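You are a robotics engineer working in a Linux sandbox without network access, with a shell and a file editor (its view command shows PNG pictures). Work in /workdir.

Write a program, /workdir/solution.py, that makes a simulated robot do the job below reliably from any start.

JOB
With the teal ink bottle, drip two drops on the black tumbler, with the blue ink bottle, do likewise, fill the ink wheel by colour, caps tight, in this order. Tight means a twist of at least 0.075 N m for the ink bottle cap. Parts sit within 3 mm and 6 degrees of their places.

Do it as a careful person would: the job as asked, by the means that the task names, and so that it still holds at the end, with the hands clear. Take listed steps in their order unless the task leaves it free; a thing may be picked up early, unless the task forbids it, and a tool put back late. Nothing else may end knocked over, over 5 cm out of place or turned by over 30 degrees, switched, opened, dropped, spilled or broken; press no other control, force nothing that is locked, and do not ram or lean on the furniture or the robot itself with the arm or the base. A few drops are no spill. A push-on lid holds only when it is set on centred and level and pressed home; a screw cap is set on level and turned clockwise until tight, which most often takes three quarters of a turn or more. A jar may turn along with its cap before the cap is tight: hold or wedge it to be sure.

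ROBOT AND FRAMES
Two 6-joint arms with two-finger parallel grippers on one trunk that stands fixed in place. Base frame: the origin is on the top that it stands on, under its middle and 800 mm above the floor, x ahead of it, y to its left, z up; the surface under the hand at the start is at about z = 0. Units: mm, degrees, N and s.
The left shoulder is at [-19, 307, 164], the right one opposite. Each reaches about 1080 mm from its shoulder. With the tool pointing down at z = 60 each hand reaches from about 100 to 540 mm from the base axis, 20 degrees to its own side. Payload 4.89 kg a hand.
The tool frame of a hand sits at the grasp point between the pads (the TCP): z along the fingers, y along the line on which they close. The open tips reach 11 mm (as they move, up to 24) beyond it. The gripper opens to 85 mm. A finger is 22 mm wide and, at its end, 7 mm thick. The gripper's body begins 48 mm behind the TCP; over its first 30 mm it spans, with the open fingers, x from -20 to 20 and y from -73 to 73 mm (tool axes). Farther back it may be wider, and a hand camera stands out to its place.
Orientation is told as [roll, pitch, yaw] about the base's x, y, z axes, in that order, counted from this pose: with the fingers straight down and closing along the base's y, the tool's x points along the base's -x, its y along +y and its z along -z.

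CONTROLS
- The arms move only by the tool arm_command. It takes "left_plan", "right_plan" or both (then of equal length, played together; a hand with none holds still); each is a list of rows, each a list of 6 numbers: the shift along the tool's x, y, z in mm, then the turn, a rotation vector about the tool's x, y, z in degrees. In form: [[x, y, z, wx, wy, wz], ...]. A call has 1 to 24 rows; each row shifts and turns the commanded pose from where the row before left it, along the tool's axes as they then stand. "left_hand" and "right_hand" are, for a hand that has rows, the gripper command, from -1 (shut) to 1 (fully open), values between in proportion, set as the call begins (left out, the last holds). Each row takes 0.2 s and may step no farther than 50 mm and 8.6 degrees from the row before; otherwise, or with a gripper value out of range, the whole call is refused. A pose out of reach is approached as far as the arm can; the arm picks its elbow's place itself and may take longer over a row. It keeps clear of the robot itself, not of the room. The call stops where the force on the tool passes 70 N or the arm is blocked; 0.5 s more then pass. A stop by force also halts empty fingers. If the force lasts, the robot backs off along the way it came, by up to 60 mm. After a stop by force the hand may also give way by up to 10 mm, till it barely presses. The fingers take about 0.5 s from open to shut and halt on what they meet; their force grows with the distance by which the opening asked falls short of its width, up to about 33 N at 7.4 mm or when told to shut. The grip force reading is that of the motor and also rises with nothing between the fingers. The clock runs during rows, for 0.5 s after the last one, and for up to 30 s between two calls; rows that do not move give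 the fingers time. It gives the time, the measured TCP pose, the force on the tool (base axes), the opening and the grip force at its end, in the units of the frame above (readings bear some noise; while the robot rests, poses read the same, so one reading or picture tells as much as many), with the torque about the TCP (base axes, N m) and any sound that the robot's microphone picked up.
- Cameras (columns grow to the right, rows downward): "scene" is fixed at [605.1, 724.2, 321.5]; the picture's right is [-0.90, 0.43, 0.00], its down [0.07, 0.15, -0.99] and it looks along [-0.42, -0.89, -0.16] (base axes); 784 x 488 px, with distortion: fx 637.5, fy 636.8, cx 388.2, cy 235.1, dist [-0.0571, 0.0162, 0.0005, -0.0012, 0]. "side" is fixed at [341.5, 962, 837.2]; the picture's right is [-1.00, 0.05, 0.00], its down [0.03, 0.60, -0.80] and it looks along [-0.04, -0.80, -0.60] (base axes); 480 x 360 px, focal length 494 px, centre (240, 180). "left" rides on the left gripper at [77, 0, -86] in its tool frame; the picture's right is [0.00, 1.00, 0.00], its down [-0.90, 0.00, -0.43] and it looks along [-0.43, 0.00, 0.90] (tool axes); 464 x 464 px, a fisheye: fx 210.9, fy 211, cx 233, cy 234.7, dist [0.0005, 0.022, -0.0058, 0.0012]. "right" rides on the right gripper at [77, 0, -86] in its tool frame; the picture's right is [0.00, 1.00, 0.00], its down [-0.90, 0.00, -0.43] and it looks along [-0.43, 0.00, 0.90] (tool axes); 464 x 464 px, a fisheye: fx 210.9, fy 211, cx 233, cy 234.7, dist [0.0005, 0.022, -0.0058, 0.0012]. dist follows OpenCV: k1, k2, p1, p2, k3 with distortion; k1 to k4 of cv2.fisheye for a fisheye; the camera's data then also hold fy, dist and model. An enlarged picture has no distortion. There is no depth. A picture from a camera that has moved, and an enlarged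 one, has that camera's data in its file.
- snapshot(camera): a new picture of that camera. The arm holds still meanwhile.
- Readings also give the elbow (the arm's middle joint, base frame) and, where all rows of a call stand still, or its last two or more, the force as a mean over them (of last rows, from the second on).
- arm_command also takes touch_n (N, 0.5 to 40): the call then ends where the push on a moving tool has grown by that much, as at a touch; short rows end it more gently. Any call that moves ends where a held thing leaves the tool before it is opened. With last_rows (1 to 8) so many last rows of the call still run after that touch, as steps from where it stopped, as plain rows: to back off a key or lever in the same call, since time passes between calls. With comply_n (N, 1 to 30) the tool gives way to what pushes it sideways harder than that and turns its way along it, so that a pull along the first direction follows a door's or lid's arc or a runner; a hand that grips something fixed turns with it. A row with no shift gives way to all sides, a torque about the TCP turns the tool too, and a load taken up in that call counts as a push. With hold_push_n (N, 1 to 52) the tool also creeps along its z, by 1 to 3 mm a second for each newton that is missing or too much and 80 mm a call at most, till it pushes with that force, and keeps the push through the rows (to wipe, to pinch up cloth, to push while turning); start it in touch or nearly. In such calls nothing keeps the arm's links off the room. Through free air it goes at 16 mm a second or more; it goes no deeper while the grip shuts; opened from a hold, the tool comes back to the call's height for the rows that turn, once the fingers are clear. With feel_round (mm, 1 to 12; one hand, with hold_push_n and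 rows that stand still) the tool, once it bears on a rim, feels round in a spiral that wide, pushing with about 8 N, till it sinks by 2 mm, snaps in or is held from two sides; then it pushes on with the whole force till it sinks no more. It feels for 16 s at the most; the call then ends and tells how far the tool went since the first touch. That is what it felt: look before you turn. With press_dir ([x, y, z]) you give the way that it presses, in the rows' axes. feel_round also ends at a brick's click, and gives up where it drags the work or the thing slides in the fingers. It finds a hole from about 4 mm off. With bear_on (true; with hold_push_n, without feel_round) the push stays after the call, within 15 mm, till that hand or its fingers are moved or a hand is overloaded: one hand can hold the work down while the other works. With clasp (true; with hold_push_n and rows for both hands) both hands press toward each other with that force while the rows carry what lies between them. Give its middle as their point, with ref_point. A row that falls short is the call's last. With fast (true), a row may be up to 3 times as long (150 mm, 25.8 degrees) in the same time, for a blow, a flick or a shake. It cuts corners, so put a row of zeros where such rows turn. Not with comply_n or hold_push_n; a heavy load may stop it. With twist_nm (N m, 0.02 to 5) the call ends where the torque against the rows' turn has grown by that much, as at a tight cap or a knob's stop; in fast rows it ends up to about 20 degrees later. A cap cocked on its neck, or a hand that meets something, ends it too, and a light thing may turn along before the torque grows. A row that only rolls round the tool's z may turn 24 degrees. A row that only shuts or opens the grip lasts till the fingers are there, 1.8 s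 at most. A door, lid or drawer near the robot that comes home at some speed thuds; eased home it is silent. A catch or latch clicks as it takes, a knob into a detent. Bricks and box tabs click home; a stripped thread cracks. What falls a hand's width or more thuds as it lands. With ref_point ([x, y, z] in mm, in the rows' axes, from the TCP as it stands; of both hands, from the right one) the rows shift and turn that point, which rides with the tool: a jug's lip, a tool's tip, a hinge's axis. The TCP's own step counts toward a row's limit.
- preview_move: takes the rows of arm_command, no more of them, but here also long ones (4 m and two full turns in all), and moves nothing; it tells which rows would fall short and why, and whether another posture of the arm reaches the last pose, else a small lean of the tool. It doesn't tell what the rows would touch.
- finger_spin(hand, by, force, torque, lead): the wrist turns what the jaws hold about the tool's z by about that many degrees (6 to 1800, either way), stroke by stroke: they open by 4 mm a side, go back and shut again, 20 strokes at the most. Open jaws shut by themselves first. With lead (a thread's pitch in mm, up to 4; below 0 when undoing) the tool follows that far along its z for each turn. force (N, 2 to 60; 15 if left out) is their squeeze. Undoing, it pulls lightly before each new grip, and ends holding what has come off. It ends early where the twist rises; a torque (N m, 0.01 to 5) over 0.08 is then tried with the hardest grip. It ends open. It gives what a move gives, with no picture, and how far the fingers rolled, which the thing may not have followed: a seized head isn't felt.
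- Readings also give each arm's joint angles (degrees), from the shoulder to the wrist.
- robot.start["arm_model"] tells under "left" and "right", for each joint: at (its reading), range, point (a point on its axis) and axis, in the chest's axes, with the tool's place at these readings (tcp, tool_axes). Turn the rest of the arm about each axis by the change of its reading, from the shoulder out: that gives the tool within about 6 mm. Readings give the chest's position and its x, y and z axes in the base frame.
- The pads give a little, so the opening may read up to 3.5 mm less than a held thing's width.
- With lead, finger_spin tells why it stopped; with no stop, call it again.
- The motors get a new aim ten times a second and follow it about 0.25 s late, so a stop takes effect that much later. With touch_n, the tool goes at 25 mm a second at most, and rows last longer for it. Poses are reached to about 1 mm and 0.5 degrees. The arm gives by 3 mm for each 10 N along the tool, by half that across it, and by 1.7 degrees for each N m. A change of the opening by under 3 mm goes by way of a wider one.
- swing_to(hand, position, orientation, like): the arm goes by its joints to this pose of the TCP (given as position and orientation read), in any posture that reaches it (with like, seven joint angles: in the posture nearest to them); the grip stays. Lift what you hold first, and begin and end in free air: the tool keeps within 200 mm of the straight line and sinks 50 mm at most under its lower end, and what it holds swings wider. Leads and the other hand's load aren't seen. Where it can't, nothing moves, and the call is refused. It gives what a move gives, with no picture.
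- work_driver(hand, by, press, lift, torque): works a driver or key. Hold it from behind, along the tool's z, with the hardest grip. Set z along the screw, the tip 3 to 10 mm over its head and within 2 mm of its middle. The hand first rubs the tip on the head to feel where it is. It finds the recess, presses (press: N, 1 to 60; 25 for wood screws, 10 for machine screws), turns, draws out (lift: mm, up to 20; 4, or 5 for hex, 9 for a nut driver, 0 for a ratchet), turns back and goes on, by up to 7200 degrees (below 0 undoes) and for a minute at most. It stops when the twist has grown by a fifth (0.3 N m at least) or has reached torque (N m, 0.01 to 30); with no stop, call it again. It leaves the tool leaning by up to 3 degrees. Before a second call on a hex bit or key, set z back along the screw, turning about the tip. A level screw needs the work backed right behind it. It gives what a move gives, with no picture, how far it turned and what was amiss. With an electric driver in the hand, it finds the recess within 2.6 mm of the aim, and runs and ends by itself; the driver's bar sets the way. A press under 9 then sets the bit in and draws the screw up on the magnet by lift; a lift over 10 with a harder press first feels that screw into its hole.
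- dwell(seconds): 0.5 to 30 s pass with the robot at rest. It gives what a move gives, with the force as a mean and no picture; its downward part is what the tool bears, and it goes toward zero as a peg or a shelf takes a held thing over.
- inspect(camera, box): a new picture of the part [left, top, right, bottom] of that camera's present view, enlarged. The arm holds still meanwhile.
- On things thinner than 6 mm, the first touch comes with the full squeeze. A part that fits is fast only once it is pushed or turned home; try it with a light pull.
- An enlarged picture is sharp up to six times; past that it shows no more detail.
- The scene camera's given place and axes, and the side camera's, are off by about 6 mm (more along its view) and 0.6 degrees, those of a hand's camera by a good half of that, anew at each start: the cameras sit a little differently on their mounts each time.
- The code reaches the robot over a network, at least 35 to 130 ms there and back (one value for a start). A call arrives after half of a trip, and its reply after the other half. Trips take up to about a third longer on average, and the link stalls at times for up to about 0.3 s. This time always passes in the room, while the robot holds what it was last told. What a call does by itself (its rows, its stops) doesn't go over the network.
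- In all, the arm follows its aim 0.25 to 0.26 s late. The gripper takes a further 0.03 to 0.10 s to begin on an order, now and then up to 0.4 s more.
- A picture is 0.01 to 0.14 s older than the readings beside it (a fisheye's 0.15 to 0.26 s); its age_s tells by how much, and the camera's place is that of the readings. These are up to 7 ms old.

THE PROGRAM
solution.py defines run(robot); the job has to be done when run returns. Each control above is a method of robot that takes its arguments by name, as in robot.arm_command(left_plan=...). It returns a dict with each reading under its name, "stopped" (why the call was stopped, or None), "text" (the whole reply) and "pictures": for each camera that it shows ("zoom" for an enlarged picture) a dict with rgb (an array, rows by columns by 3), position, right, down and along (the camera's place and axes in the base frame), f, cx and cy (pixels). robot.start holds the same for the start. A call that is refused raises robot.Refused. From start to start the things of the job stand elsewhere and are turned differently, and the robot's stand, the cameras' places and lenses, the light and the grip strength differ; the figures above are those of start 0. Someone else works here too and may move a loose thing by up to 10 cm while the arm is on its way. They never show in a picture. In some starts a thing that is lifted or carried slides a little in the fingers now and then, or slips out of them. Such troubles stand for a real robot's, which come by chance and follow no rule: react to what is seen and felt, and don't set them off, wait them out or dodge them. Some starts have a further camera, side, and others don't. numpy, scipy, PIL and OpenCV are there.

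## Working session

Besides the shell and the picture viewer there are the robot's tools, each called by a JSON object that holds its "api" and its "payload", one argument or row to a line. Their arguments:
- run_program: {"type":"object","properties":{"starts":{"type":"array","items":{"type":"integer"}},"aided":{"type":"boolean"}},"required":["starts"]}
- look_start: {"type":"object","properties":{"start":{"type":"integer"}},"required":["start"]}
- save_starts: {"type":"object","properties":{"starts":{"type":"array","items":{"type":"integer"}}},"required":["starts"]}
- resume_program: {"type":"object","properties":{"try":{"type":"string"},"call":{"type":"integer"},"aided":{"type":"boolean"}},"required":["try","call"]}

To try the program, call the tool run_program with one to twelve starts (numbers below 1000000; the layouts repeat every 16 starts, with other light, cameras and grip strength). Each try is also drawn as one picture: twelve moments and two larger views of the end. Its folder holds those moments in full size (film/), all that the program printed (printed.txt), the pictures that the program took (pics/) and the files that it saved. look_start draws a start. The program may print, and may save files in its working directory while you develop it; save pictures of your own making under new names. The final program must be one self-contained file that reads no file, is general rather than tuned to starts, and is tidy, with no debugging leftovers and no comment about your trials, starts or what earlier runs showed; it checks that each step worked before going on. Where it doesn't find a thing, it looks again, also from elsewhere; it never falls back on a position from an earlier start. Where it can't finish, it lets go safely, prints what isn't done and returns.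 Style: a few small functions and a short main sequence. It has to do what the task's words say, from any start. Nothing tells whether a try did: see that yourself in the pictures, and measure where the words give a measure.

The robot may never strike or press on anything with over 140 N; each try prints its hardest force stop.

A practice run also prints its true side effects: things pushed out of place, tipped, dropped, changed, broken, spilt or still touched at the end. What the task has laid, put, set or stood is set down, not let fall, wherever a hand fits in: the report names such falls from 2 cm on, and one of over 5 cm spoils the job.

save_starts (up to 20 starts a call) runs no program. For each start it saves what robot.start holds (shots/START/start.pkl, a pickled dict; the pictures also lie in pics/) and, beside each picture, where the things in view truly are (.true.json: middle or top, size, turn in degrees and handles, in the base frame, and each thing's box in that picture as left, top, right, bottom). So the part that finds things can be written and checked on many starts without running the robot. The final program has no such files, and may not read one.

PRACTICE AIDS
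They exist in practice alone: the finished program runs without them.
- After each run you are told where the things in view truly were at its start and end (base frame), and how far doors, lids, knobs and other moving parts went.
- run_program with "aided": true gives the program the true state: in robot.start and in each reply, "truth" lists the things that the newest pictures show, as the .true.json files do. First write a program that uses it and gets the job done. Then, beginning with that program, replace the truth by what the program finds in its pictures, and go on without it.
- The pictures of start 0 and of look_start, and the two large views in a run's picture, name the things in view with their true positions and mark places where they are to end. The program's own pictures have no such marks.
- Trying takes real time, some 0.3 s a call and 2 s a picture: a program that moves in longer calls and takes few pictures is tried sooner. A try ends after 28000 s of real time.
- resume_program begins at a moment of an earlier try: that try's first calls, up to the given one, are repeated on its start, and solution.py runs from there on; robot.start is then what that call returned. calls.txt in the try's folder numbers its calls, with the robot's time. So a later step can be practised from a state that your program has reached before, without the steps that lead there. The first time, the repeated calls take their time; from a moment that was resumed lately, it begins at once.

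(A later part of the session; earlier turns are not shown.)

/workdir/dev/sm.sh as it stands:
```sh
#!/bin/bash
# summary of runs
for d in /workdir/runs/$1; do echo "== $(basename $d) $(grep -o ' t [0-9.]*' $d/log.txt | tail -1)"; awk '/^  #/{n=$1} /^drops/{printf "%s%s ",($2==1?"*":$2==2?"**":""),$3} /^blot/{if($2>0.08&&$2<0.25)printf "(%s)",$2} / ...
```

{"api": "run_program", "payload": {
  "starts": [205,206,209,162,166,107,109,76]
}}

```text
start 205: the program ran to its end; ended at 277 s after 163 calls; force stops 0; side effects: none; picture: runs/065_start205/film.png
truly, at the start (base frame, mm): teal ink bottle middle [208.0, -203.0, 43.0], turned -69.0 degrees; black tumbler middle [350.0, 135.0, 96.0], turned 0.0 degrees; blue ink bottle middle [245.0, -273.0, 43.0], turned 71.0 degrees; red ink bottle middle [285.0, -165.0, 43.0], turned 113.0 degrees; orange ink bottle middle [264.0, -219.0, 43.0], turned -79.0 degrees; yellow ink bottle middle [294.0, -274.0, 43.0], turned -92.0 degrees; green ink bottle middle [422.0, -329.0, 43.0], turned 163.0 degrees; purple ink bottle middle [217.0, -331.0, 43.0], turned -67.0 degrees; pink ink bottle middle [176.0, -394.0, 43.0], turned 95.0 degrees; white ink bottle middle [194.0, -87.0, 43.0], turned -57.0 degrees; ink bottle cap middle [158.0, -179.0, 17.0], turned -87.0 degrees; ink bottle cap middle [162.0, -233.0, 17.0], turned -90.0 degrees; lid middle [535.0, -180.0, 83.0], turned -65.0 degrees; dial middle [550.0, -120.0, 48.0], turned to 0.0 degrees (shut 0.0, open 355.0); kitchen timer middle [550.0, -120.0, 17.0], turned -90.0 degrees; ink bottle cap middle [299.0, -397.0, 73.0], turned -106.0 degrees
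truly, at the end (base frame, mm): teal ink bottle middle [129.0, 76.0, 43.0], turned -150.0 degrees; black tumbler middle [350.0, 134.0, 96.0], turned 180.0 degrees; blue ink bottle middle [187.0, 7.0, 43.0], turned 90.0 degrees; red ink bottle middle [285.0, -165.0, 43.0], turned 113.0 degrees; orange ink bottle middle [264.0, -219.0, 43.0], turned -79.0 degrees; yellow ink bottle middle [294.0, -274.0, 43.0], turned -92.0 degrees; green ink bottle middle [422.0, -329.0, 43.0], turned 163.0 degrees; purple ink bottle middle [217.0, -331.0, 43.0], turned -67.0 degrees; pink ink bottle middle [176.0, -394.0, 43.0], turned 95.0 degrees; white ink bottle middle [194.0, -87.0, 43.0], turned -57.0 degrees; ink bottle cap middle [158.0, -179.0, 17.0], turned -87.0 degrees; ink bottle cap middle [162.0, -233.0, 17.0], turned -90.0 degrees; ink bottle cap middle [194.0, -87.0, 73.0], turned -57.0 degrees; ink bottle cap middle [285.0, -165.0, 73.0], turned 113.0 degrees; turner arm middle [350.0, 245.0, 96.0], turned 180.0 degrees; parchment sheet middle [365.0, 89.0, 1.0], its own corners [[202.0, 272.0, 0.0], [224.0, -112.0, 5.0], [529.0, -94.0, 5.0], [506.0, 290.0, 0.0]], 100% lying open
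truly, parts that move: dial turns from 0 (shut) to 355 (open) degrees: 0 at the start, 0 to 0 on the way, 0 at the end; drive socket turns from 0 (shut) to 360 (open) degrees: 359.8 at the start, 359.8 to 4144 on the way, 4144 at the end; turner switch turns from -12 (shut) to 12 (open) degrees: 12 at the start, 12 to 12 on the way, 12 at the end
Not done: teal, teal, blue, blue

start 206: the program ran to its end; ended at 242 s after 147 calls; force stops 0; side effects: none; picture: runs/065_start206/film.png
truly, at the start (base frame, mm): teal ink bottle middle [216.0, -198.0, 43.0], turned -72.0 degrees; black tumbler middle [350.0, 135.0, 96.0], turned 0.0 degrees; blue ink bottle middle [213.0, -272.0, 43.0], turned -67.0 degrees; red ink bottle middle [290.0, -178.0, 43.0], turned -104.0 degrees; orange ink bottle middle [384.0, -341.0, 43.0], turned -95.0 degrees; yellow ink bottle middle [293.0, -271.0, 43.0], turned -122.0 degrees; green ink bottle middle [272.0, -333.0, 43.0], turned 30.0 degrees; purple ink bottle middle [216.0, -327.0, 43.0], turned 5.0 degrees; pink ink bottle middle [221.0, -404.0, 43.0], turned 8.0 degrees; white ink bottle middle [215.0, -146.0, 43.0], turned -102.0 degrees; ink bottle cap middle [167.0, -171.0, 17.0], turned -91.0 degrees; ink bottle cap middle [163.0, -250.0, 17.0], turned -86.0 degrees; white tumbler middle [675.0, -439.0, 285.0], turned -90.0 degrees; pink foam arm middle [675.0, -435.0, 175.0], turned -90.0 degrees; alcohol spray bottle trigger middle [649.0, -550.0, 180.0], turned to -0.0 degrees (shut 0.0, open 20.0); green foam arm middle [675.0, -326.0, 175.0], turned -90.0 degrees
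truly, at the end (base frame, mm): teal ink bottle middle [127.0, 16.0, 43.0], turned -161.0 degrees; black tumbler middle [350.0, 134.0, 96.0], turned 0.0 degrees; blue ink bottle middle [167.0, 3.0, 43.0], turned -66.0 degrees; red ink bottle middle [290.0, -178.0, 43.0], turned -104.0 degrees; orange ink bottle middle [384.0, -341.0, 43.0], turned -95.0 degrees; yellow ink bottle middle [293.0, -271.0, 43.0], turned -122.0 degrees; green ink bottle middle [272.0, -333.0, 43.0], turned 30.0 degrees; purple ink bottle middle [216.0, -327.0, 43.0], turned 5.0 degrees; pink ink bottle middle [221.0, -404.0, 43.0], turned 8.0 degrees; white ink bottle middle [215.0, -146.0, 43.0], turned -102.0 degrees; ink bottle cap middle [167.0, -171.0, 17.0], turned -91.0 degrees; ink bottle cap middle [163.0, -250.0, 17.0], turned -86.0 degrees; ink bottle cap middle [215.0, -146.0, 73.0], turned -102.0 degrees; ink bottle cap middle [290.0, -178.0, 73.0], turned -104.0 degrees; turner arm middle [350.0, 245.0, 96.0], turned 0.0 degrees; parchment sheet middle [365.0, 89.0, 1.0], its own corners [[202.0, 272.0, 0.0], [224.0, -112.0, 5.0], [529.0, -94.0, 5.0], [506.0, 290.0, 0.0]], 100% lying open
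truly, parts that move: alcohol spray bottle trigger turns from 0 (shut) to 20 (open) degrees: -0 at the start, -0 to -0 on the way, -0 at the end; drive socket turns from 0 (shut) to 360 (open) degrees: 365.2 at the start, 365.2 to 3634.9 on the way, 3634.9 at the end; dial turns from 0 (shut) to 355 (open) degrees: 0 at the start, 0 to 0 on the way, 0 at the end
Not done: teal, teal, teal, blue, blue

start 209: the program ran to its end; ended at 248 s after 151 calls; force stops 0; side effects: none; picture: runs/065_start209/film.png
truly, at the start (base frame, mm): teal ink bottle middle [226.0, -184.0, 43.0], turned -64.0 degrees; black tumbler middle [350.0, 135.0, 96.0], turned 0.0 degrees; blue ink bottle middle [212.0, -242.0, 43.0], turned -76.0 degrees; red ink bottle middle [305.0, -138.0, 43.0], turned 169.0 degrees; orange ink bottle middle [290.0, -211.0, 43.0], turned -80.0 degrees; yellow ink bottle middle [347.0, -312.0, 43.0], turned -107.0 degrees; green ink bottle middle [419.0, -337.0, 43.0], turned -70.0 degrees; purple ink bottle middle [237.0, -315.0, 43.0], turned -82.0 degrees; pink ink bottle middle [163.0, -322.0, 43.0], turned -93.0 degrees; white ink bottle middle [192.0, -119.0, 43.0], turned -79.0 degrees; ink bottle cap middle [174.0, -164.0, 17.0], turned -83.0 degrees; ink bottle cap middle [166.0, -212.0, 17.0], turned -96.0 degrees; ink bottle cap middle [299.0, -397.0, 73.0], turned -106.0 degrees; ink bottle cap middle [347.0, -312.0, 73.0], turned -107.0 degrees; ink bottle cap middle [237.0, -315.0, 73.0], turned -82.0 degrees; ink bottle cap middle [419.0, -337.0, 73.0], turned -70.0 degrees
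truly, at the end (base frame, mm): teal ink bottle middle [129.0, 14.0, 43.0], turned -154.0 degrees; black tumbler middle [350.0, 134.0, 96.0], turned -180.0 degrees; blue ink bottle middle [168.0, 5.0, 43.0], turned -76.0 degrees; red ink bottle middle [305.0, -138.0, 43.0], turned 169.0 degrees; orange ink bottle middle [290.0, -211.0, 43.0], turned -80.0 degrees; yellow ink bottle middle [347.0, -312.0, 43.0], turned -107.0 degrees; green ink bottle middle [419.0, -337.0, 43.0], turned -70.0 degrees; purple ink bottle middle [237.0, -315.0, 43.0], turned -82.0 degrees; pink ink bottle middle [163.0, -322.0, 43.0], turned -93.0 degrees; white ink bottle middle [192.0, -119.0, 43.0], turned -79.0 degrees; ink bottle cap middle [174.0, -164.0, 17.0], turned -83.0 degrees; ink bottle cap middle [166.0, -212.0, 17.0], turned -96.0 degrees; ink bottle cap middle [192.0, -119.0, 73.0], turned -79.0 degrees; ink bottle cap middle [305.0, -138.0, 73.0], turned 169.0 degrees; turner arm middle [350.0, 245.0, 96.0], turned -180.0 degrees; parchment sheet middle [365.0, 89.0, 1.0], its own corners [[202.0, 272.0, 0.0], [224.0, -112.0, 5.0], [529.0, -94.0, 5.0], [506.0, 290.0, 0.0]], 100% lying open
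truly, parts that move: drive socket turns from 0 (shut) to 360 (open) degrees: 600.7 at the start, 600.7 to 3710.3 on the way, 3710.3 at the end; turner switch turns from -12 (shut) to 12 (open) degrees: 12 at the start, 12 to 12 on the way, 12 at the end
Not done: teal, teal, blue, blue

start 162: the program ran to its end; ended at 248 s after 139 calls; force stops 0; side effects: none; picture: runs/065_start162/film.png
truly, at the start (base frame, mm): teal ink bottle middle [223.0, -201.0, 43.0], turned -82.0 degrees; black tumbler middle [350.0, 135.0, 96.0], turned 0.0 degrees; blue ink bottle middle [211.0, -258.0, 43.0], turned -70.0 degrees; red ink bottle middle [275.0, -173.0, 43.0], turned 78.0 degrees; orange ink bottle middle [363.0, -347.0, 43.0], turned -89.0 degrees; yellow ink bottle middle [297.0, -229.0, 43.0], turned -81.0 degrees; green ink bottle middle [283.0, -277.0, 43.0], turned -88.0 degrees; purple ink bottle middle [184.0, -313.0, 43.0], turned -62.0 degrees; pink ink bottle middle [234.0, -380.0, 43.0], turned 95.0 degrees; white ink bottle middle [187.0, -99.0, 43.0], turned -85.0 degrees; ink bottle cap middle [180.0, -166.0, 17.0], turned -101.0 degrees; ink bottle cap middle [162.0, -233.0, 17.0], turned -90.0 degrees; ink bottle cap middle [299.0, -397.0, 73.0], turned -106.0 degrees; ink bottle cap middle [234.0, -380.0, 73.0], turned 95.0 degrees; ink bottle cap middle [363.0, -347.0, 73.0], turned -89.0 degrees; ink bottle cap middle [283.0, -277.0, 73.0], turned -88.0 degrees
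truly, at the end (base frame, mm): teal ink bottle middle [127.0, 14.0, 43.0], turned -172.0 degrees; black tumbler middle [350.0, 134.0, 96.0], turned -180.0 degrees; blue ink bottle middle [168.0, 3.0, 43.0], turned -69.0 degrees; red ink bottle middle [275.0, -173.0, 43.0], turned 78.0 degrees; orange ink bottle middle [363.0, -347.0, 43.0], turned -89.0 degrees; yellow ink bottle middle [297.0, -229.0, 43.0], turned -81.0 degrees; green ink bottle middle [283.0, -277.0, 43.0], turned -88.0 degrees; purple ink bottle middle [184.0, -313.0, 43.0], turned -62.0 degrees; pink ink bottle middle [234.0, -380.0, 43.0], turned 95.0 degrees; white ink bottle middle [187.0, -99.0, 43.0], turned -85.0 degrees; ink bottle cap middle [180.0, -166.0, 17.0], turned -101.0 degrees; ink bottle cap middle [162.0, -233.0, 17.0], turned -90.0 degrees; ink bottle cap middle [187.0, -99.0, 73.0], turned -85.0 degrees; ink bottle cap middle [275.0, -173.0, 73.0], turned 78.0 degrees; turner arm middle [350.0, 245.0, 96.0], turned -180.0 degrees; parchment sheet middle [365.0, 89.0, 1.0], its own corners [[202.0, 272.0, 0.0], [224.0, -112.0, 5.0], [529.0, -94.0, 5.0], [506.0, 290.0, 0.0]], 100% lying open
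truly, parts that move: drive socket turns from 0 (shut) to 360 (open) degrees: 360.2 at the start, 360.2 to 3687.2 on the way, 3687.2 at the end; turner switch turns from -12 (shut) to 12 (open) degrees: 12 at the start, 12 to 12 on the way, 12 at the end
Not done: teal, teal, blue, blue

start 166: the program ran to its end; ended at 234 s after 136 calls; force stops 0; side effects: none; picture: runs/065_start166/film.png
truly, at the start (base frame, mm): teal ink bottle middle [211.0, -201.0, 43.0], turned -71.0 degrees; black tumbler middle [350.0, 135.0, 96.0], turned 0.0 degrees; blue ink bottle middle [211.0, -258.0, 43.0], turned -70.0 degrees; red ink bottle middle [289.0, -163.0, 43.0], turned 6.0 degrees; orange ink bottle middle [285.0, -217.0, 43.0], turned 136.0 degrees; yellow ink bottle middle [361.0, -337.0, 43.0], turned -89.0 degrees; green ink bottle middle [270.0, -273.0, 43.0], turned -77.0 degrees; purple ink bottle middle [154.0, -296.0, 43.0], turned -72.0 degrees; pink ink bottle middle [215.0, -377.0, 43.0], turned -105.0 degrees; white ink bottle middle [196.0, -129.0, 43.0], turned -98.0 degrees; ink bottle cap middle [162.0, -175.0, 17.0], turned -90.0 degrees; ink bottle cap middle [162.0, -233.0, 17.0], turned -90.0 degrees; ink bottle cap middle [270.0, -273.0, 73.0], turned -77.0 degrees; ink bottle cap middle [215.0, -377.0, 73.0], turned -105.0 degrees; ink bottle cap middle [285.0, -217.0, 73.0], turned 136.0 degrees; ink bottle cap middle [154.0, -296.0, 73.0], turned -72.0 degrees
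truly, at the end (base frame, mm): teal ink bottle middle [128.0, 16.0, 43.0], turned -156.0 degrees; black tumbler middle [350.0, 134.0, 96.0], turned 0.0 degrees; blue ink bottle middle [168.0, 6.0, 43.0], turned -70.0 degrees; red ink bottle middle [289.0, -163.0, 43.0], turned 6.0 degrees; orange ink bottle middle [285.0, -217.0, 43.0], turned 136.0 degrees; yellow ink bottle middle [361.0, -337.0, 43.0], turned -89.0 degrees; green ink bottle middle [270.0, -273.0, 43.0], turned -77.0 degrees; purple ink bottle middle [154.0, -296.0, 43.0], turned -72.0 degrees; pink ink bottle middle [215.0, -377.0, 43.0], turned -105.0 degrees; white ink bottle middle [196.0, -129.0, 43.0], turned -98.0 degrees; ink bottle cap middle [162.0, -175.0, 17.0], turned -90.0 degrees; ink bottle cap middle [162.0, -233.0, 17.0], turned -90.0 degrees; ink bottle cap middle [196.0, -129.0, 73.0], turned -98.0 degrees; ink bottle cap middle [289.0, -163.0, 73.0], turned 6.0 degrees; turner arm middle [350.0, 245.0, 96.0], turned 0.0 degrees; parchment sheet middle [365.0, 89.0, 1.0], its own corners [[202.0, 272.0, 0.0], [224.0, -112.0, 5.0], [529.0, -94.0, 5.0], [506.0, 290.0, 0.0]], 100% lying open
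truly, parts that move: drive socket turns from 0 (shut) to 360 (open) degrees: 324.2 at the start, 324.2 to 3480.1 on the way, 3480.1 at the end; dial turns from 0 (shut) to 355 (open) degrees: 0 at the start, 0 to 0 on the way, 0 at the end; turner switch turns from -12 (shut) to 12 (open) degrees: 12 at the start, 12 to 12 on the way, 12 at the end
Not done: teal, teal, blue, blue

start 107: the program ran to its end; ended at 253 s after 163 calls; force stops 0; side effects: none; picture: runs/065_start107/film.png
truly, at the start (base frame, mm): teal ink bottle middle [226.0, -210.0, 43.0], turned -168.0 degrees; black tumbler middle [350.0, 135.0, 96.0], turned 0.0 degrees; blue ink bottle middle [246.0, -271.0, 43.0], turned -169.0 degrees; red ink bottle middle [307.0, -132.0, 43.0], turned -96.0 degrees; orange ink bottle middle [283.0, -209.0, 43.0], turned -87.0 degrees; yellow ink bottle middle [365.0, -324.0, 43.0], turned -105.0 degrees; green ink bottle middle [299.0, -329.0, 43.0], turned -173.0 degrees; purple ink bottle middle [251.0, -320.0, 43.0], turned 98.0 degrees; pink ink bottle middle [165.0, -308.0, 43.0], turned -105.0 degrees; white ink bottle middle [186.0, -119.0, 43.0], turned -52.0 degrees; ink bottle cap middle [159.0, -188.0, 17.0], turned -89.0 degrees; ink bottle cap middle [162.0, -233.0, 17.0], turned -90.0 degrees; lid middle [535.0, -180.0, 83.0], turned -65.0 degrees; dial middle [550.0, -120.0, 48.0], turned to 0.0 degrees (shut 0.0, open 355.0); ring light button middle [706.0, 46.0, 52.0], slid to -0.0 (shut 0.0, open 3.0); ink bottle cap middle [251.0, -320.0, 73.0], turned 98.0 degrees
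truly, at the end (base frame, mm): teal ink bottle middle [126.0, 16.0, 43.0], turned 102.0 degrees; black tumbler middle [350.0, 134.0, 96.0], turned 180.0 degrees; blue ink bottle middle [168.0, 5.0, 43.0], turned -157.0 degrees; red ink bottle middle [307.0, -132.0, 43.0], turned -96.0 degrees; orange ink bottle middle [283.0, -209.0, 43.0], turned -87.0 degrees; yellow ink bottle middle [365.0, -324.0, 43.0], turned -105.0 degrees; green ink bottle middle [299.0, -329.0, 43.0], turned -173.0 degrees; purple ink bottle middle [251.0, -320.0, 43.0], turned 98.0 degrees; pink ink bottle middle [165.0, -308.0, 43.0], turned -105.0 degrees; white ink bottle middle [186.0, -119.0, 43.0], turned -52.0 degrees; ink bottle cap middle [159.0, -188.0, 17.0], turned -89.0 degrees; ink bottle cap middle [162.0, -233.0, 17.0], turned -90.0 degrees; ink bottle cap middle [186.0, -119.0, 73.0], turned -52.0 degrees; ink bottle cap middle [307.0, -132.0, 73.0], turned -96.0 degrees; turner arm middle [350.0, 245.0, 96.0], turned 180.0 degrees; ink bottle cap middle [283.0, -209.0, 73.0], turned -87.0 degrees
truly, parts that move: dial turns from 0 (shut) to 355 (open) degrees: 0 at the start, 0 to 0 on the way, 0 at the end; ring light button slides from 0 (shut) to 3 (open) mm: -0 at the start, -0 to -0 on the way, -0 at the end; drive socket turns from 0 (shut) to 360 (open) degrees: 2273.6 at the start, 2273.6 to 3809.6 on the way, 3809.6 at the end; turner switch turns from -12 (shut) to 12 (open) degrees: 12 at the start, 12 to 12 on the way, 12 at the end
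Not done: teal, teal, blue, blue

start 109: the program ran to its end; ended at 294 s after 194 calls; force stops 0; side effects: none; picture: runs/065_start109/film.png
truly, at the start (base frame, mm): teal ink bottle middle [208.0, -203.0, 43.0], turned -69.0 degrees; black tumbler middle [350.0, 135.0, 96.0], turned 0.0 degrees; blue ink bottle middle [245.0, -273.0, 43.0], turned 71.0 degrees; red ink bottle middle [285.0, -165.0, 43.0], turned 113.0 degrees; orange ink bottle middle [264.0, -219.0, 43.0], turned -79.0 degrees; yellow ink bottle middle [294.0, -274.0, 43.0], turned -92.0 degrees; green ink bottle middle [422.0, -329.0, 43.0], turned 163.0 degrees; purple ink bottle middle [217.0, -331.0, 43.0], turned -67.0 degrees; pink ink bottle middle [176.0, -394.0, 43.0], turned 95.0 degrees; white ink bottle middle [194.0, -87.0, 43.0], turned -57.0 degrees; ink bottle cap middle [158.0, -179.0, 17.0], turned -87.0 degrees; ink bottle cap middle [162.0, -233.0, 17.0], turned -90.0 degrees; alcohol spray bottle trigger middle [649.0, -550.0, 180.0], turned to -0.0 degrees (shut 0.0, open 20.0); white tumbler middle [675.0, -439.0, 285.0], turned -90.0 degrees; pink foam arm middle [675.0, -435.0, 175.0], turned -90.0 degrees; lid middle [535.0, -180.0, 83.0], turned -65.0 degrees
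truly, at the end (base frame, mm): teal ink bottle middle [128.0, 76.0, 43.0], turned -150.0 degrees; black tumbler middle [350.0, 134.0, 96.0], turned -180.0 degrees; blue ink bottle middle [177.0, 5.0, 43.0], turned 91.0 degrees; red ink bottle middle [285.0, -165.0, 43.0], turned 113.0 degrees; orange ink bottle middle [264.0, -219.0, 43.0], turned -79.0 degrees; yellow ink bottle middle [294.0, -274.0, 43.0], turned -92.0 degrees; green ink bottle middle [422.0, -329.0, 43.0], turned 163.0 degrees; purple ink bottle middle [217.0, -331.0, 43.0], turned -67.0 degrees; pink ink bottle middle [176.0, -394.0, 43.0], turned 95.0 degrees; white ink bottle middle [194.0, -87.0, 43.0], turned -57.0 degrees; ink bottle cap middle [158.0, -179.0, 17.0], turned -87.0 degrees; ink bottle cap middle [162.0, -233.0, 17.0], turned -90.0 degrees; ink bottle cap middle [194.0, -87.0, 73.0], turned -57.0 degrees; ink bottle cap middle [285.0, -165.0, 73.0], turned 113.0 degrees; turner arm middle [350.0, 245.0, 96.0], turned -180.0 degrees; parchment sheet middle [365.0, 89.0, 1.0], its own corners [[202.0, 272.0, 0.0], [224.0, -112.0, 5.0], [529.0, -94.0, 5.0], [506.0, 290.0, 0.0]], 100% lying open
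truly, parts that move: alcohol spray bottle trigger turns from 0 (shut) to 20 (open) degrees: -0 at the start, -0 to -0 on the way, -0 at the end; drive socket turns from 0 (shut) to 360 (open) degrees: 353.2 at the start, 353.2 to 4371.7 on the way, 4371.7 at the end; dial turns from 0 (shut) to 355 (open) degrees: 0 at the start, 0 to 0 on the way, 0 at the end; turner switch turns from -12 (shut) to 12 (open) degrees: 12 at the start, 12 to 12 on the way, 12 at the end
Not done: teal, teal, blue, blue

start 76: the program ran to its end; ended at 256 s after 156 calls; force stops 0; side effects: none; picture: runs/065_start76/film.png
truly, at the start (base frame, mm): teal ink bottle middle [215.0, -200.0, 43.0], turned -72.0 degrees; black tumbler middle [350.0, 135.0, 96.0], turned 0.0 degrees; blue ink bottle middle [206.0, -254.0, 43.0], turned -70.0 degrees; red ink bottle middle [297.0, -142.0, 43.0], turned -142.0 degrees; orange ink bottle middle [274.0, -198.0, 43.0], turned -85.0 degrees; yellow ink bottle middle [345.0, -324.0, 43.0], turned -14.0 degrees; green ink bottle middle [290.0, -264.0, 43.0], turned -96.0 degrees; purple ink bottle middle [207.0, -316.0, 43.0], turned -89.0 degrees; pink ink bottle middle [238.0, -409.0, 13.0], turned -93.0 degrees; white ink bottle middle [232.0, -142.0, 43.0], turned -84.0 degrees; ink bottle cap middle [167.0, -173.0, 17.0], turned -91.0 degrees; ink bottle cap middle [157.0, -229.0, 17.0], turned -90.0 degrees; white tumbler middle [675.0, -439.0, 285.0], turned -90.0 degrees; pink foam arm middle [675.0, -435.0, 175.0], turned -90.0 degrees; lid middle [535.0, -180.0, 83.0], turned -65.0 degrees; alcohol spray bottle trigger middle [649.0, -550.0, 180.0], turned to -0.0 degrees (shut 0.0, open 20.0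)
truly, at the end (base frame, mm): teal ink bottle middle [127.0, 13.0, 43.0], turned -156.0 degrees; black tumbler middle [350.0, 134.0, 96.0], turned 1.0 degrees; blue ink bottle middle [168.0, 4.0, 43.0], turned -69.0 degrees; red ink bottle middle [297.0, -142.0, 43.0], turned -142.0 degrees; orange ink bottle middle [274.0, -198.0, 43.0], turned -85.0 degrees; yellow ink bottle middle [345.0, -324.0, 43.0], turned -14.0 degrees; green ink bottle middle [290.0, -264.0, 43.0], turned -96.0 degrees; purple ink bottle middle [207.0, -316.0, 43.0], turned -89.0 degrees; pink ink bottle middle [238.0, -409.0, 13.0], turned -93.0 degrees; white ink bottle middle [232.0, -142.0, 43.0], turned -84.0 degrees; ink bottle cap middle [167.0, -173.0, 17.0], turned -91.0 degrees; ink bottle cap middle [157.0, -229.0, 17.0], turned -90.0 degrees; ink bottle cap middle [232.0, -142.0, 73.0], turned -84.0 degrees; ink bottle cap middle [297.0, -142.0, 73.0], turned -142.0 degrees; ink bottle cap middle [274.0, -198.0, 73.0], turned -85.0 degrees; turner arm middle [350.0, 245.0, 96.0], turned 0.0 degrees
truly, parts that move: alcohol spray bottle trigger turns from 0 (shut) to 20 (open) degrees: -0 at the start, -0 to -0 on the way, -0 at the end; drive socket turns from 0 (shut) to 360 (open) degrees: 359.5 at the start, 359.5 to 3816.1 on the way, 3816.1 at the end; dial turns from 0 (shut) to 355 (open) degrees: 0 at the start, 0 to 0 on the way, 0 at the end; turner switch turns from -12 (shut) to 12 (open) degrees: 12 at the start, 12 to 12 on the way, 12 at the end
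Not done: teal, teal, blue, blue
```

```bash
cd /workdir && dev/sm.sh '065_*'
```

```text
== 065_start107  t 253.2
4.3/4.5 4.6/7.9 8.0/9.0 8.8/8.6 *8.6/12.2 12.2/11.8 12.2/11.9 *11.9/15.5 3.5/5.4 5.7/5.7 *5.4/8.4 8.5/8.4 9.2/12.1 12.3/12.0 12.4/12.6 *12.5/15.9 
== 065_start109  t 294.2
3.5/3.0 2.8/3.5 2.5/5.6 5.9/6.1 *5.8/8.0 8.0/8.9 8.0/10.3 9.7/10.2 *9.8/12.4 3.4/3.8 3.5/3.2 3.5/5.7 5.5/6.2 6.6/7.6 7.7/7.3 *7.9/10.3 10.0/9.7 9.9/11.7 12.1/12.0 12.7/12.1 12.5/11.7 *12.3/16.1 
== 065_start162  t 247.5
4.9/4.6 *4.1/9.8 (0.09)9.5/9.3 *9.4/13.3 *4.6/9.7 5.0/9.5 *4.8/9.3 
== 065_start166  t 233.6
*5.8/10.7 5.5/11.1 *5.3/10.4 *5.1/8.5 8.4/8.6 *8.4/14.9 
== 065_start205  t 276.6
4.0/3.6 3.8/7.6 7.9/8.1 *8.4/11.4 10.0/12.1 *11.8/14.9 4.1/7.8 7.8/7.5 *7.6/11.5 9.6/9.0 *9.2/15.2 
== 065_start206  t 242.4
5.2/6.9 *6.9/11.2 8.4/11.5 8.1/11.4 8.6/10.8 11.0/11.0 **10.9/19.1 5.4/7.3 *7.9/11.4 8.7/8.5 *8.4/14.5 
== 065_start209  t 247.9
3.5/5.4 *5.6/8.0 7.9/8.7 8.0/11.4 11.2/11.7 *11.2/14.4 5.0/8.3 7.6/8.1 *7.5/11.0 9.6/11.6 11.2/11.5 *11.2/14.3 
== 065_start76  t 255.8
4.3/4.3 **4.4/8.9 4.9/5.7 *5.4/11.6 8.5/8.7 8.7/11.7 11.5/11.5 *11.7/15.6 
```

```bash
cd /workdir && python3 dev/t49.py '065_*' | tail -30; dev/sm.sh '065_*' | cut -c1-400
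```

```text
runs/065_start76 17 17 [3, 3, 5]
runs/065_start107 26 26 [6, 4, 4, 6]
runs/065_start109 32 32 [6, 5, 8, 7]
runs/065_start162 17 17 [3, 3, 2, 3]
runs/065_start166 16 16 [2, 3, 2, 3]
runs/065_start205 21 21 [5, 3, 4, 3]
runs/065_start206 21 21 [3, 6, 3, 3]
runs/065_start209 22 22 [3, 5, 4, 4]
== 065_start107  t 253.2
4.3/4.5 4.6/7.9 8.0/9.0 8.8/8.6 *8.6/12.2 12.2/11.8 12.2/11.9 *11.9/15.5 3.5/5.4 5.7/5.7 *5.4/8.4 8.5/8.4 9.2/12.1 12.3/12.0 12.4/12.6 *12.5/15.9 
== 065_start109  t 294.2
3.5/3.0 2.8/3.5 2.5/5.6 5.9/6.1 *5.8/8.0 8.0/8.9 8.0/10.3 9.7/10.2 *9.8/12.4 3.4/3.8 3.5/3.2 3.5/5.7 5.5/6.2 6.6/7.6 7.7/7.3 *7.9/10.3 10.0/9.7 9.9/11.7 12.1/12.0 12.7/12.1 12.5/11.7 *12.3/16.1 
== 065_start162  t 247.5
4.9/4.6 *4.1/9.8 (0.09)9.5/9.3 *9.4/13.3 *4.6/9.7 5.0/9.5 *4.8/9.3 
== 065_start166  t 233.6
*5.8/10.7 5.5/11.1 *5.3/10.4 *5.1/8.5 8.4/8.6 *8.4/14.9 
== 065_start205  t 276.6
4.0/3.6 3.8/7.6 7.9/8.1 *8.4/11.4 10.0/12.1 *11.8/14.9 4.1/7.8 7.8/7.5 *7.6/11.5 9.6/9.0 *9.2/15.2 
== 065_start206  t 242.4
5.2/6.9 *6.9/11.2 8.4/11.5 8.1/11.4 8.6/10.8 11.0/11.0 **10.9/19.1 5.4/7.3 *7.9/11.4 8.7/8.5 *8.4/14.5 
== 065_start209  t 247.9
3.5/5.4 *5.6/8.0 7.9/8.7 8.0/11.4 11.2/11.7 *11.2/14.4 5.0/8.3 7.6/8.1 *7.5/11.0 9.6/11.6 11.2/11.5 *11.2/14.3 
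== 065_start76  t 255.8
4.3/4.3 **4.4/8.9 4.9/5.7 *5.4/11.6 8.5/8.7 8.7/11.7 11.5/11.5 *11.7/15.6 
```

```bash
cd /workdir && wc -l src/*.py && grep -n "^def \|^class " src/*.py && cat dev/build.sh dev/x6b.py dev/sm.sh dev/t49.py
```

```text
  184 src/a_head.py
  281 src/b_vision.py
  154 src/c_hand.py
  144 src/d_bench.py
  125 src/e_handling.py
  189 src/f_job.py
 1077 total
src/a_head.py:68:class Trouble(Exception):
src/a_head.py:73:class Thing:
src/a_head.py:113:def resting(shape, point, axis=UP):
src/a_head.py:120:def shape_of(colour):
src/a_head.py:126:def heading(degrees):
src/a_head.py:131:def bearing(vector):
src/a_head.py:135:def wrap(degrees):
src/a_head.py:139:def level(point, z):
src/a_head.py:143:def apart(a, b):
src/a_head.py:148:def tool_axes(orientation, roll=0):
src/a_head.py:154:def posed(angles):
src/a_head.py:159:def gap(position, angles, balls):
src/a_head.py:166:def grid(centre, half, step):
src/a_head.py:173:def spiral(index):
src/a_head.py:178:def rows_through(poses):
src/b_vision.py:3:class View:
src/b_vision.py:35:def balanced(picture):
src/b_vision.py:43:def edges(image, faint, blur=0.7):
src/b_vision.py:49:def agreement(seen, drawn):
src/b_vision.py:54:def peak(scores, step):
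src/b_vision.py:63:def best(scored):
src/b_vision.py:67:def shades(rgb):
src/b_vision.py:77:def likeness(view, thing, reach, step):
src/b_vision.py:95:def fit_thing(views, thing, reach, step, turns=()):
src/b_vision.py:106:def fit_closely(view, thing):
src/b_vision.py:114:def nearest_views(views, point):
src/b_vision.py:122:def standing_guesses(views, shapes):
src/b_vision.py:139:def merit(guess):
src/b_vision.py:144:def guess_things(views, shapes, possible):
src/b_vision.py:161:def ink_shades(view, bottle):
src/b_vision.py:175:def rim_centres(pose):
src/b_vision.py:181:def rim_edges(view, centre, half, step):
src/b_vision.py:186:def rim_sketch(centres, half, step):
src/b_vision.py:192:def rough_wheel(views, near, reach):
src/b_vision.py:204:def seen_rims(view, pose, reach):
src/b_vision.py:212:def exact_wheel(view, rough):
src/b_vision.py:220:def rim_colours(view, pose):
src/b_vision.py:226:def fit_mount(views, pose):
src/b_vision.py:248:def find_tumbler(views):
src/b_vision.py:267:def tint(view, top, ink):
src/b_vision.py:276:def new_blots(before, after):
src/c_hand.py:5:class Hand:
src/c_hand.py:134:def right_pose(start, joints):
src/c_hand.py:145:def park_right_arm(robot):
src/d_bench.py:5:class Bench:
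src/d_bench.py:54:def hover(hand, point, yaw):
src/d_bench.py:59:def calibrate(hand, bench):
src/d_bench.py:71:def locate_wheel(hand, bench):
src/d_bench.py:87:def examine(hand, guess):
src/d_bench.py:101:def identify(hand, guesses, known, colours, cap_count):
src/d_bench.py:121:def survey(hand, bench, offset):
src/e_handling.py:5:def locate(hand, thing):
src/e_handling.py:14:def approach(hand, thing, yaw, opening):
src/e_handling.py:19:def straddle(hand, thing, grasp):
src/e_handling.py:27:def lift(hand, bench, thing):
src/e_handling.py:35:def take(hand, bench, thing, grasp):
src/e_handling.py:41:def grasps_on(thing):
src/e_handling.py:52:def take_awkward(hand, bench, thing):
src/e_handling.py:64:def pick(hand, bench, thing):
src/e_handling.py:76:def lower(hand, foot, angles, margin, force=3):
src/e_handling.py:86:def set_down(hand, bench, foot, angles, margin=22):
src/e_handling.py:97:def set_aside(hand, bench, angles, margin=22):
src/e_handling.py:102:def stand_up(hand, bench, thing):
src/e_handling.py:117:def let_go(hand, bench):
src/f_job.py:5:def hold_gently(hand):
src/f_job.py:21:def squeeze_drops(hand, ink, top, opening):
src/f_job.py:37:def take_from_side(hand, bench, bottle):
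src/f_job.py:54:def drip(hand, bench, ink):
src/f_job.py:73:def seat(hand, bench, colour):
src/f_job.py:87:def feel_round(hand):
src/f_job.py:94:def set_cap(hand, bench, colour):
src/f_job.py:116:def turn(hand, degrees, **options):
src/f_job.py:125:def tighten(hand, bench, colour):
src/f_job.py:146:def work(hand, bench):
src/f_job.py:165:def undone(bench):
src/f_job.py:171:def run(robot):
#!/bin/bash
cd /workdir
if [ "$1" = final ]; then cat src/*.py | grep -v '#DEV' > solution.py; else cat src/*.py dev/wrap.py "$@" > solution.py; fi
python3 -c "import ast;ast.parse(open('/workdir/solution.py').read())"; date
def work(hand, bench):
    for ink in INKS:
        if bench.drops.count(ink) < DROPS:
            drip(hand, bench, ink)
def undone(bench): return bench.drops
#!/bin/bash
# summary of runs
for d in /workdir/runs/$1; do echo "== $(basename $d) $(grep -o ' t [0-9.]*' $d/log.txt | tail -1)"; awk '/^  #/{n=$1} /^drops/{printf "%s%s ",($2==1?"*":$2==2?"**":""),$3} /^blot/{if($2>0.08&&$2<0.25)printf "(%s)",$2} /^seat/{printf "%s:%.0f ",substr($2,1,2),$3} /^cap /{printf "CAP%s:%.0f ",substr($2,1,1),$3} /^tight/{printf "T%s%s:%.0f ",substr($2,1,2),($3=="True"?"":"!"),$4} /^TROUBLE/{printf "\n   %s %s\n",n,substr($0,9,70)} /^check/{printf "%s ",$3} END{print ""}' $d/log.txt; done
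exec(open('/workdir/dev/off.py').read())
# the tumbler's surface unrolled in its own frame, from all pictures taken while dripping
out=[]
for d in sorted(sum([glob.glob('runs/'+a) for a in sys.argv[1:]],[]),key=lambda d:int(d.split('start')[1])):
  T={int(l.split()[0]):float(l.split()[1]) for l in open(d+'/calls.txt')}
  snaps=[int(l.split()[0]) for l in open(d+'/calls.txt') if 'snapshot' in l]
  files=sorted([f for f in glob.glob(d+'/pics/*left.png') if '/000_' not in f],key=lambda f:int(f.split('/')[-1].split('_')[0]))
  dy=50*(int(d.split('start')[1])%16 in (0,5)); groups=[]
  for f,c in zip(files,snaps):
    p=load(f)
    if p['along'][2]<-0.85 and p['position'][2]>280: continue
    v=View(balanced(p),np.zeros(6))
    if not groups or norm(groups[-1][-1][0].eye-v.eye)>15: groups.append([])
    groups[-1].append((v,T[c]))
  ims=[]
  for g in groups:
    s,y=np.mgrid[-12:28:0.7,25:250:0.7]; a=s/TUMBLER_RADIUS
    P=np.dstack([350+TUMBLER_RADIUS*np.sin(a),y+dy,96+TUMBLER_RADIUS*np.cos(a)])
    C=np.array([v.colours(P) for v,t in g]); k=cv2.GaussianBlur(np.moveaxis(C[...,2]-C[...,0],0,2).copy(),(0,0),1).reshape(*s.shape,-1).argmax(2)
    im=np.take_along_axis(C,k[None,...,None],0)[0]
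    im=np.uint8(np.clip(im**0.6*255,0,255))[:,:,::-1].copy(); im[-1]=255
    last=np.uint8((k==len(g)-1)&((C[-1,...,2]-C[-1,...,0])-(C[0,...,2]-C[0,...,0])>0.08))
    cv2.drawContours(im,cv2.findContours(cv2.dilate(cv2.erode(last,np.ones((5,5))),np.ones((11,11))),0,1)[0],-1,(0,255,255),1)
    cv2.putText(im,'%s n=%d'%(d[14:],len(g)),(250,12),0,0.4,(0,0,255)); ims.append(im)
  out.append(np.vstack(ims)); print(d,len(files),len(snaps),[len(g) for g in groups])
h=max(map(len,out)); out=[np.pad(c,((0,h-len(c)+8),(0,6),(0,0))) for c in out]; out+=[out[0]*0]*(-len(out)%4)
cv2.imwrite('view/a.png',np.vstack([np.hstack(out[i:i+4]) for i in range(0,len(out),4)]))
```

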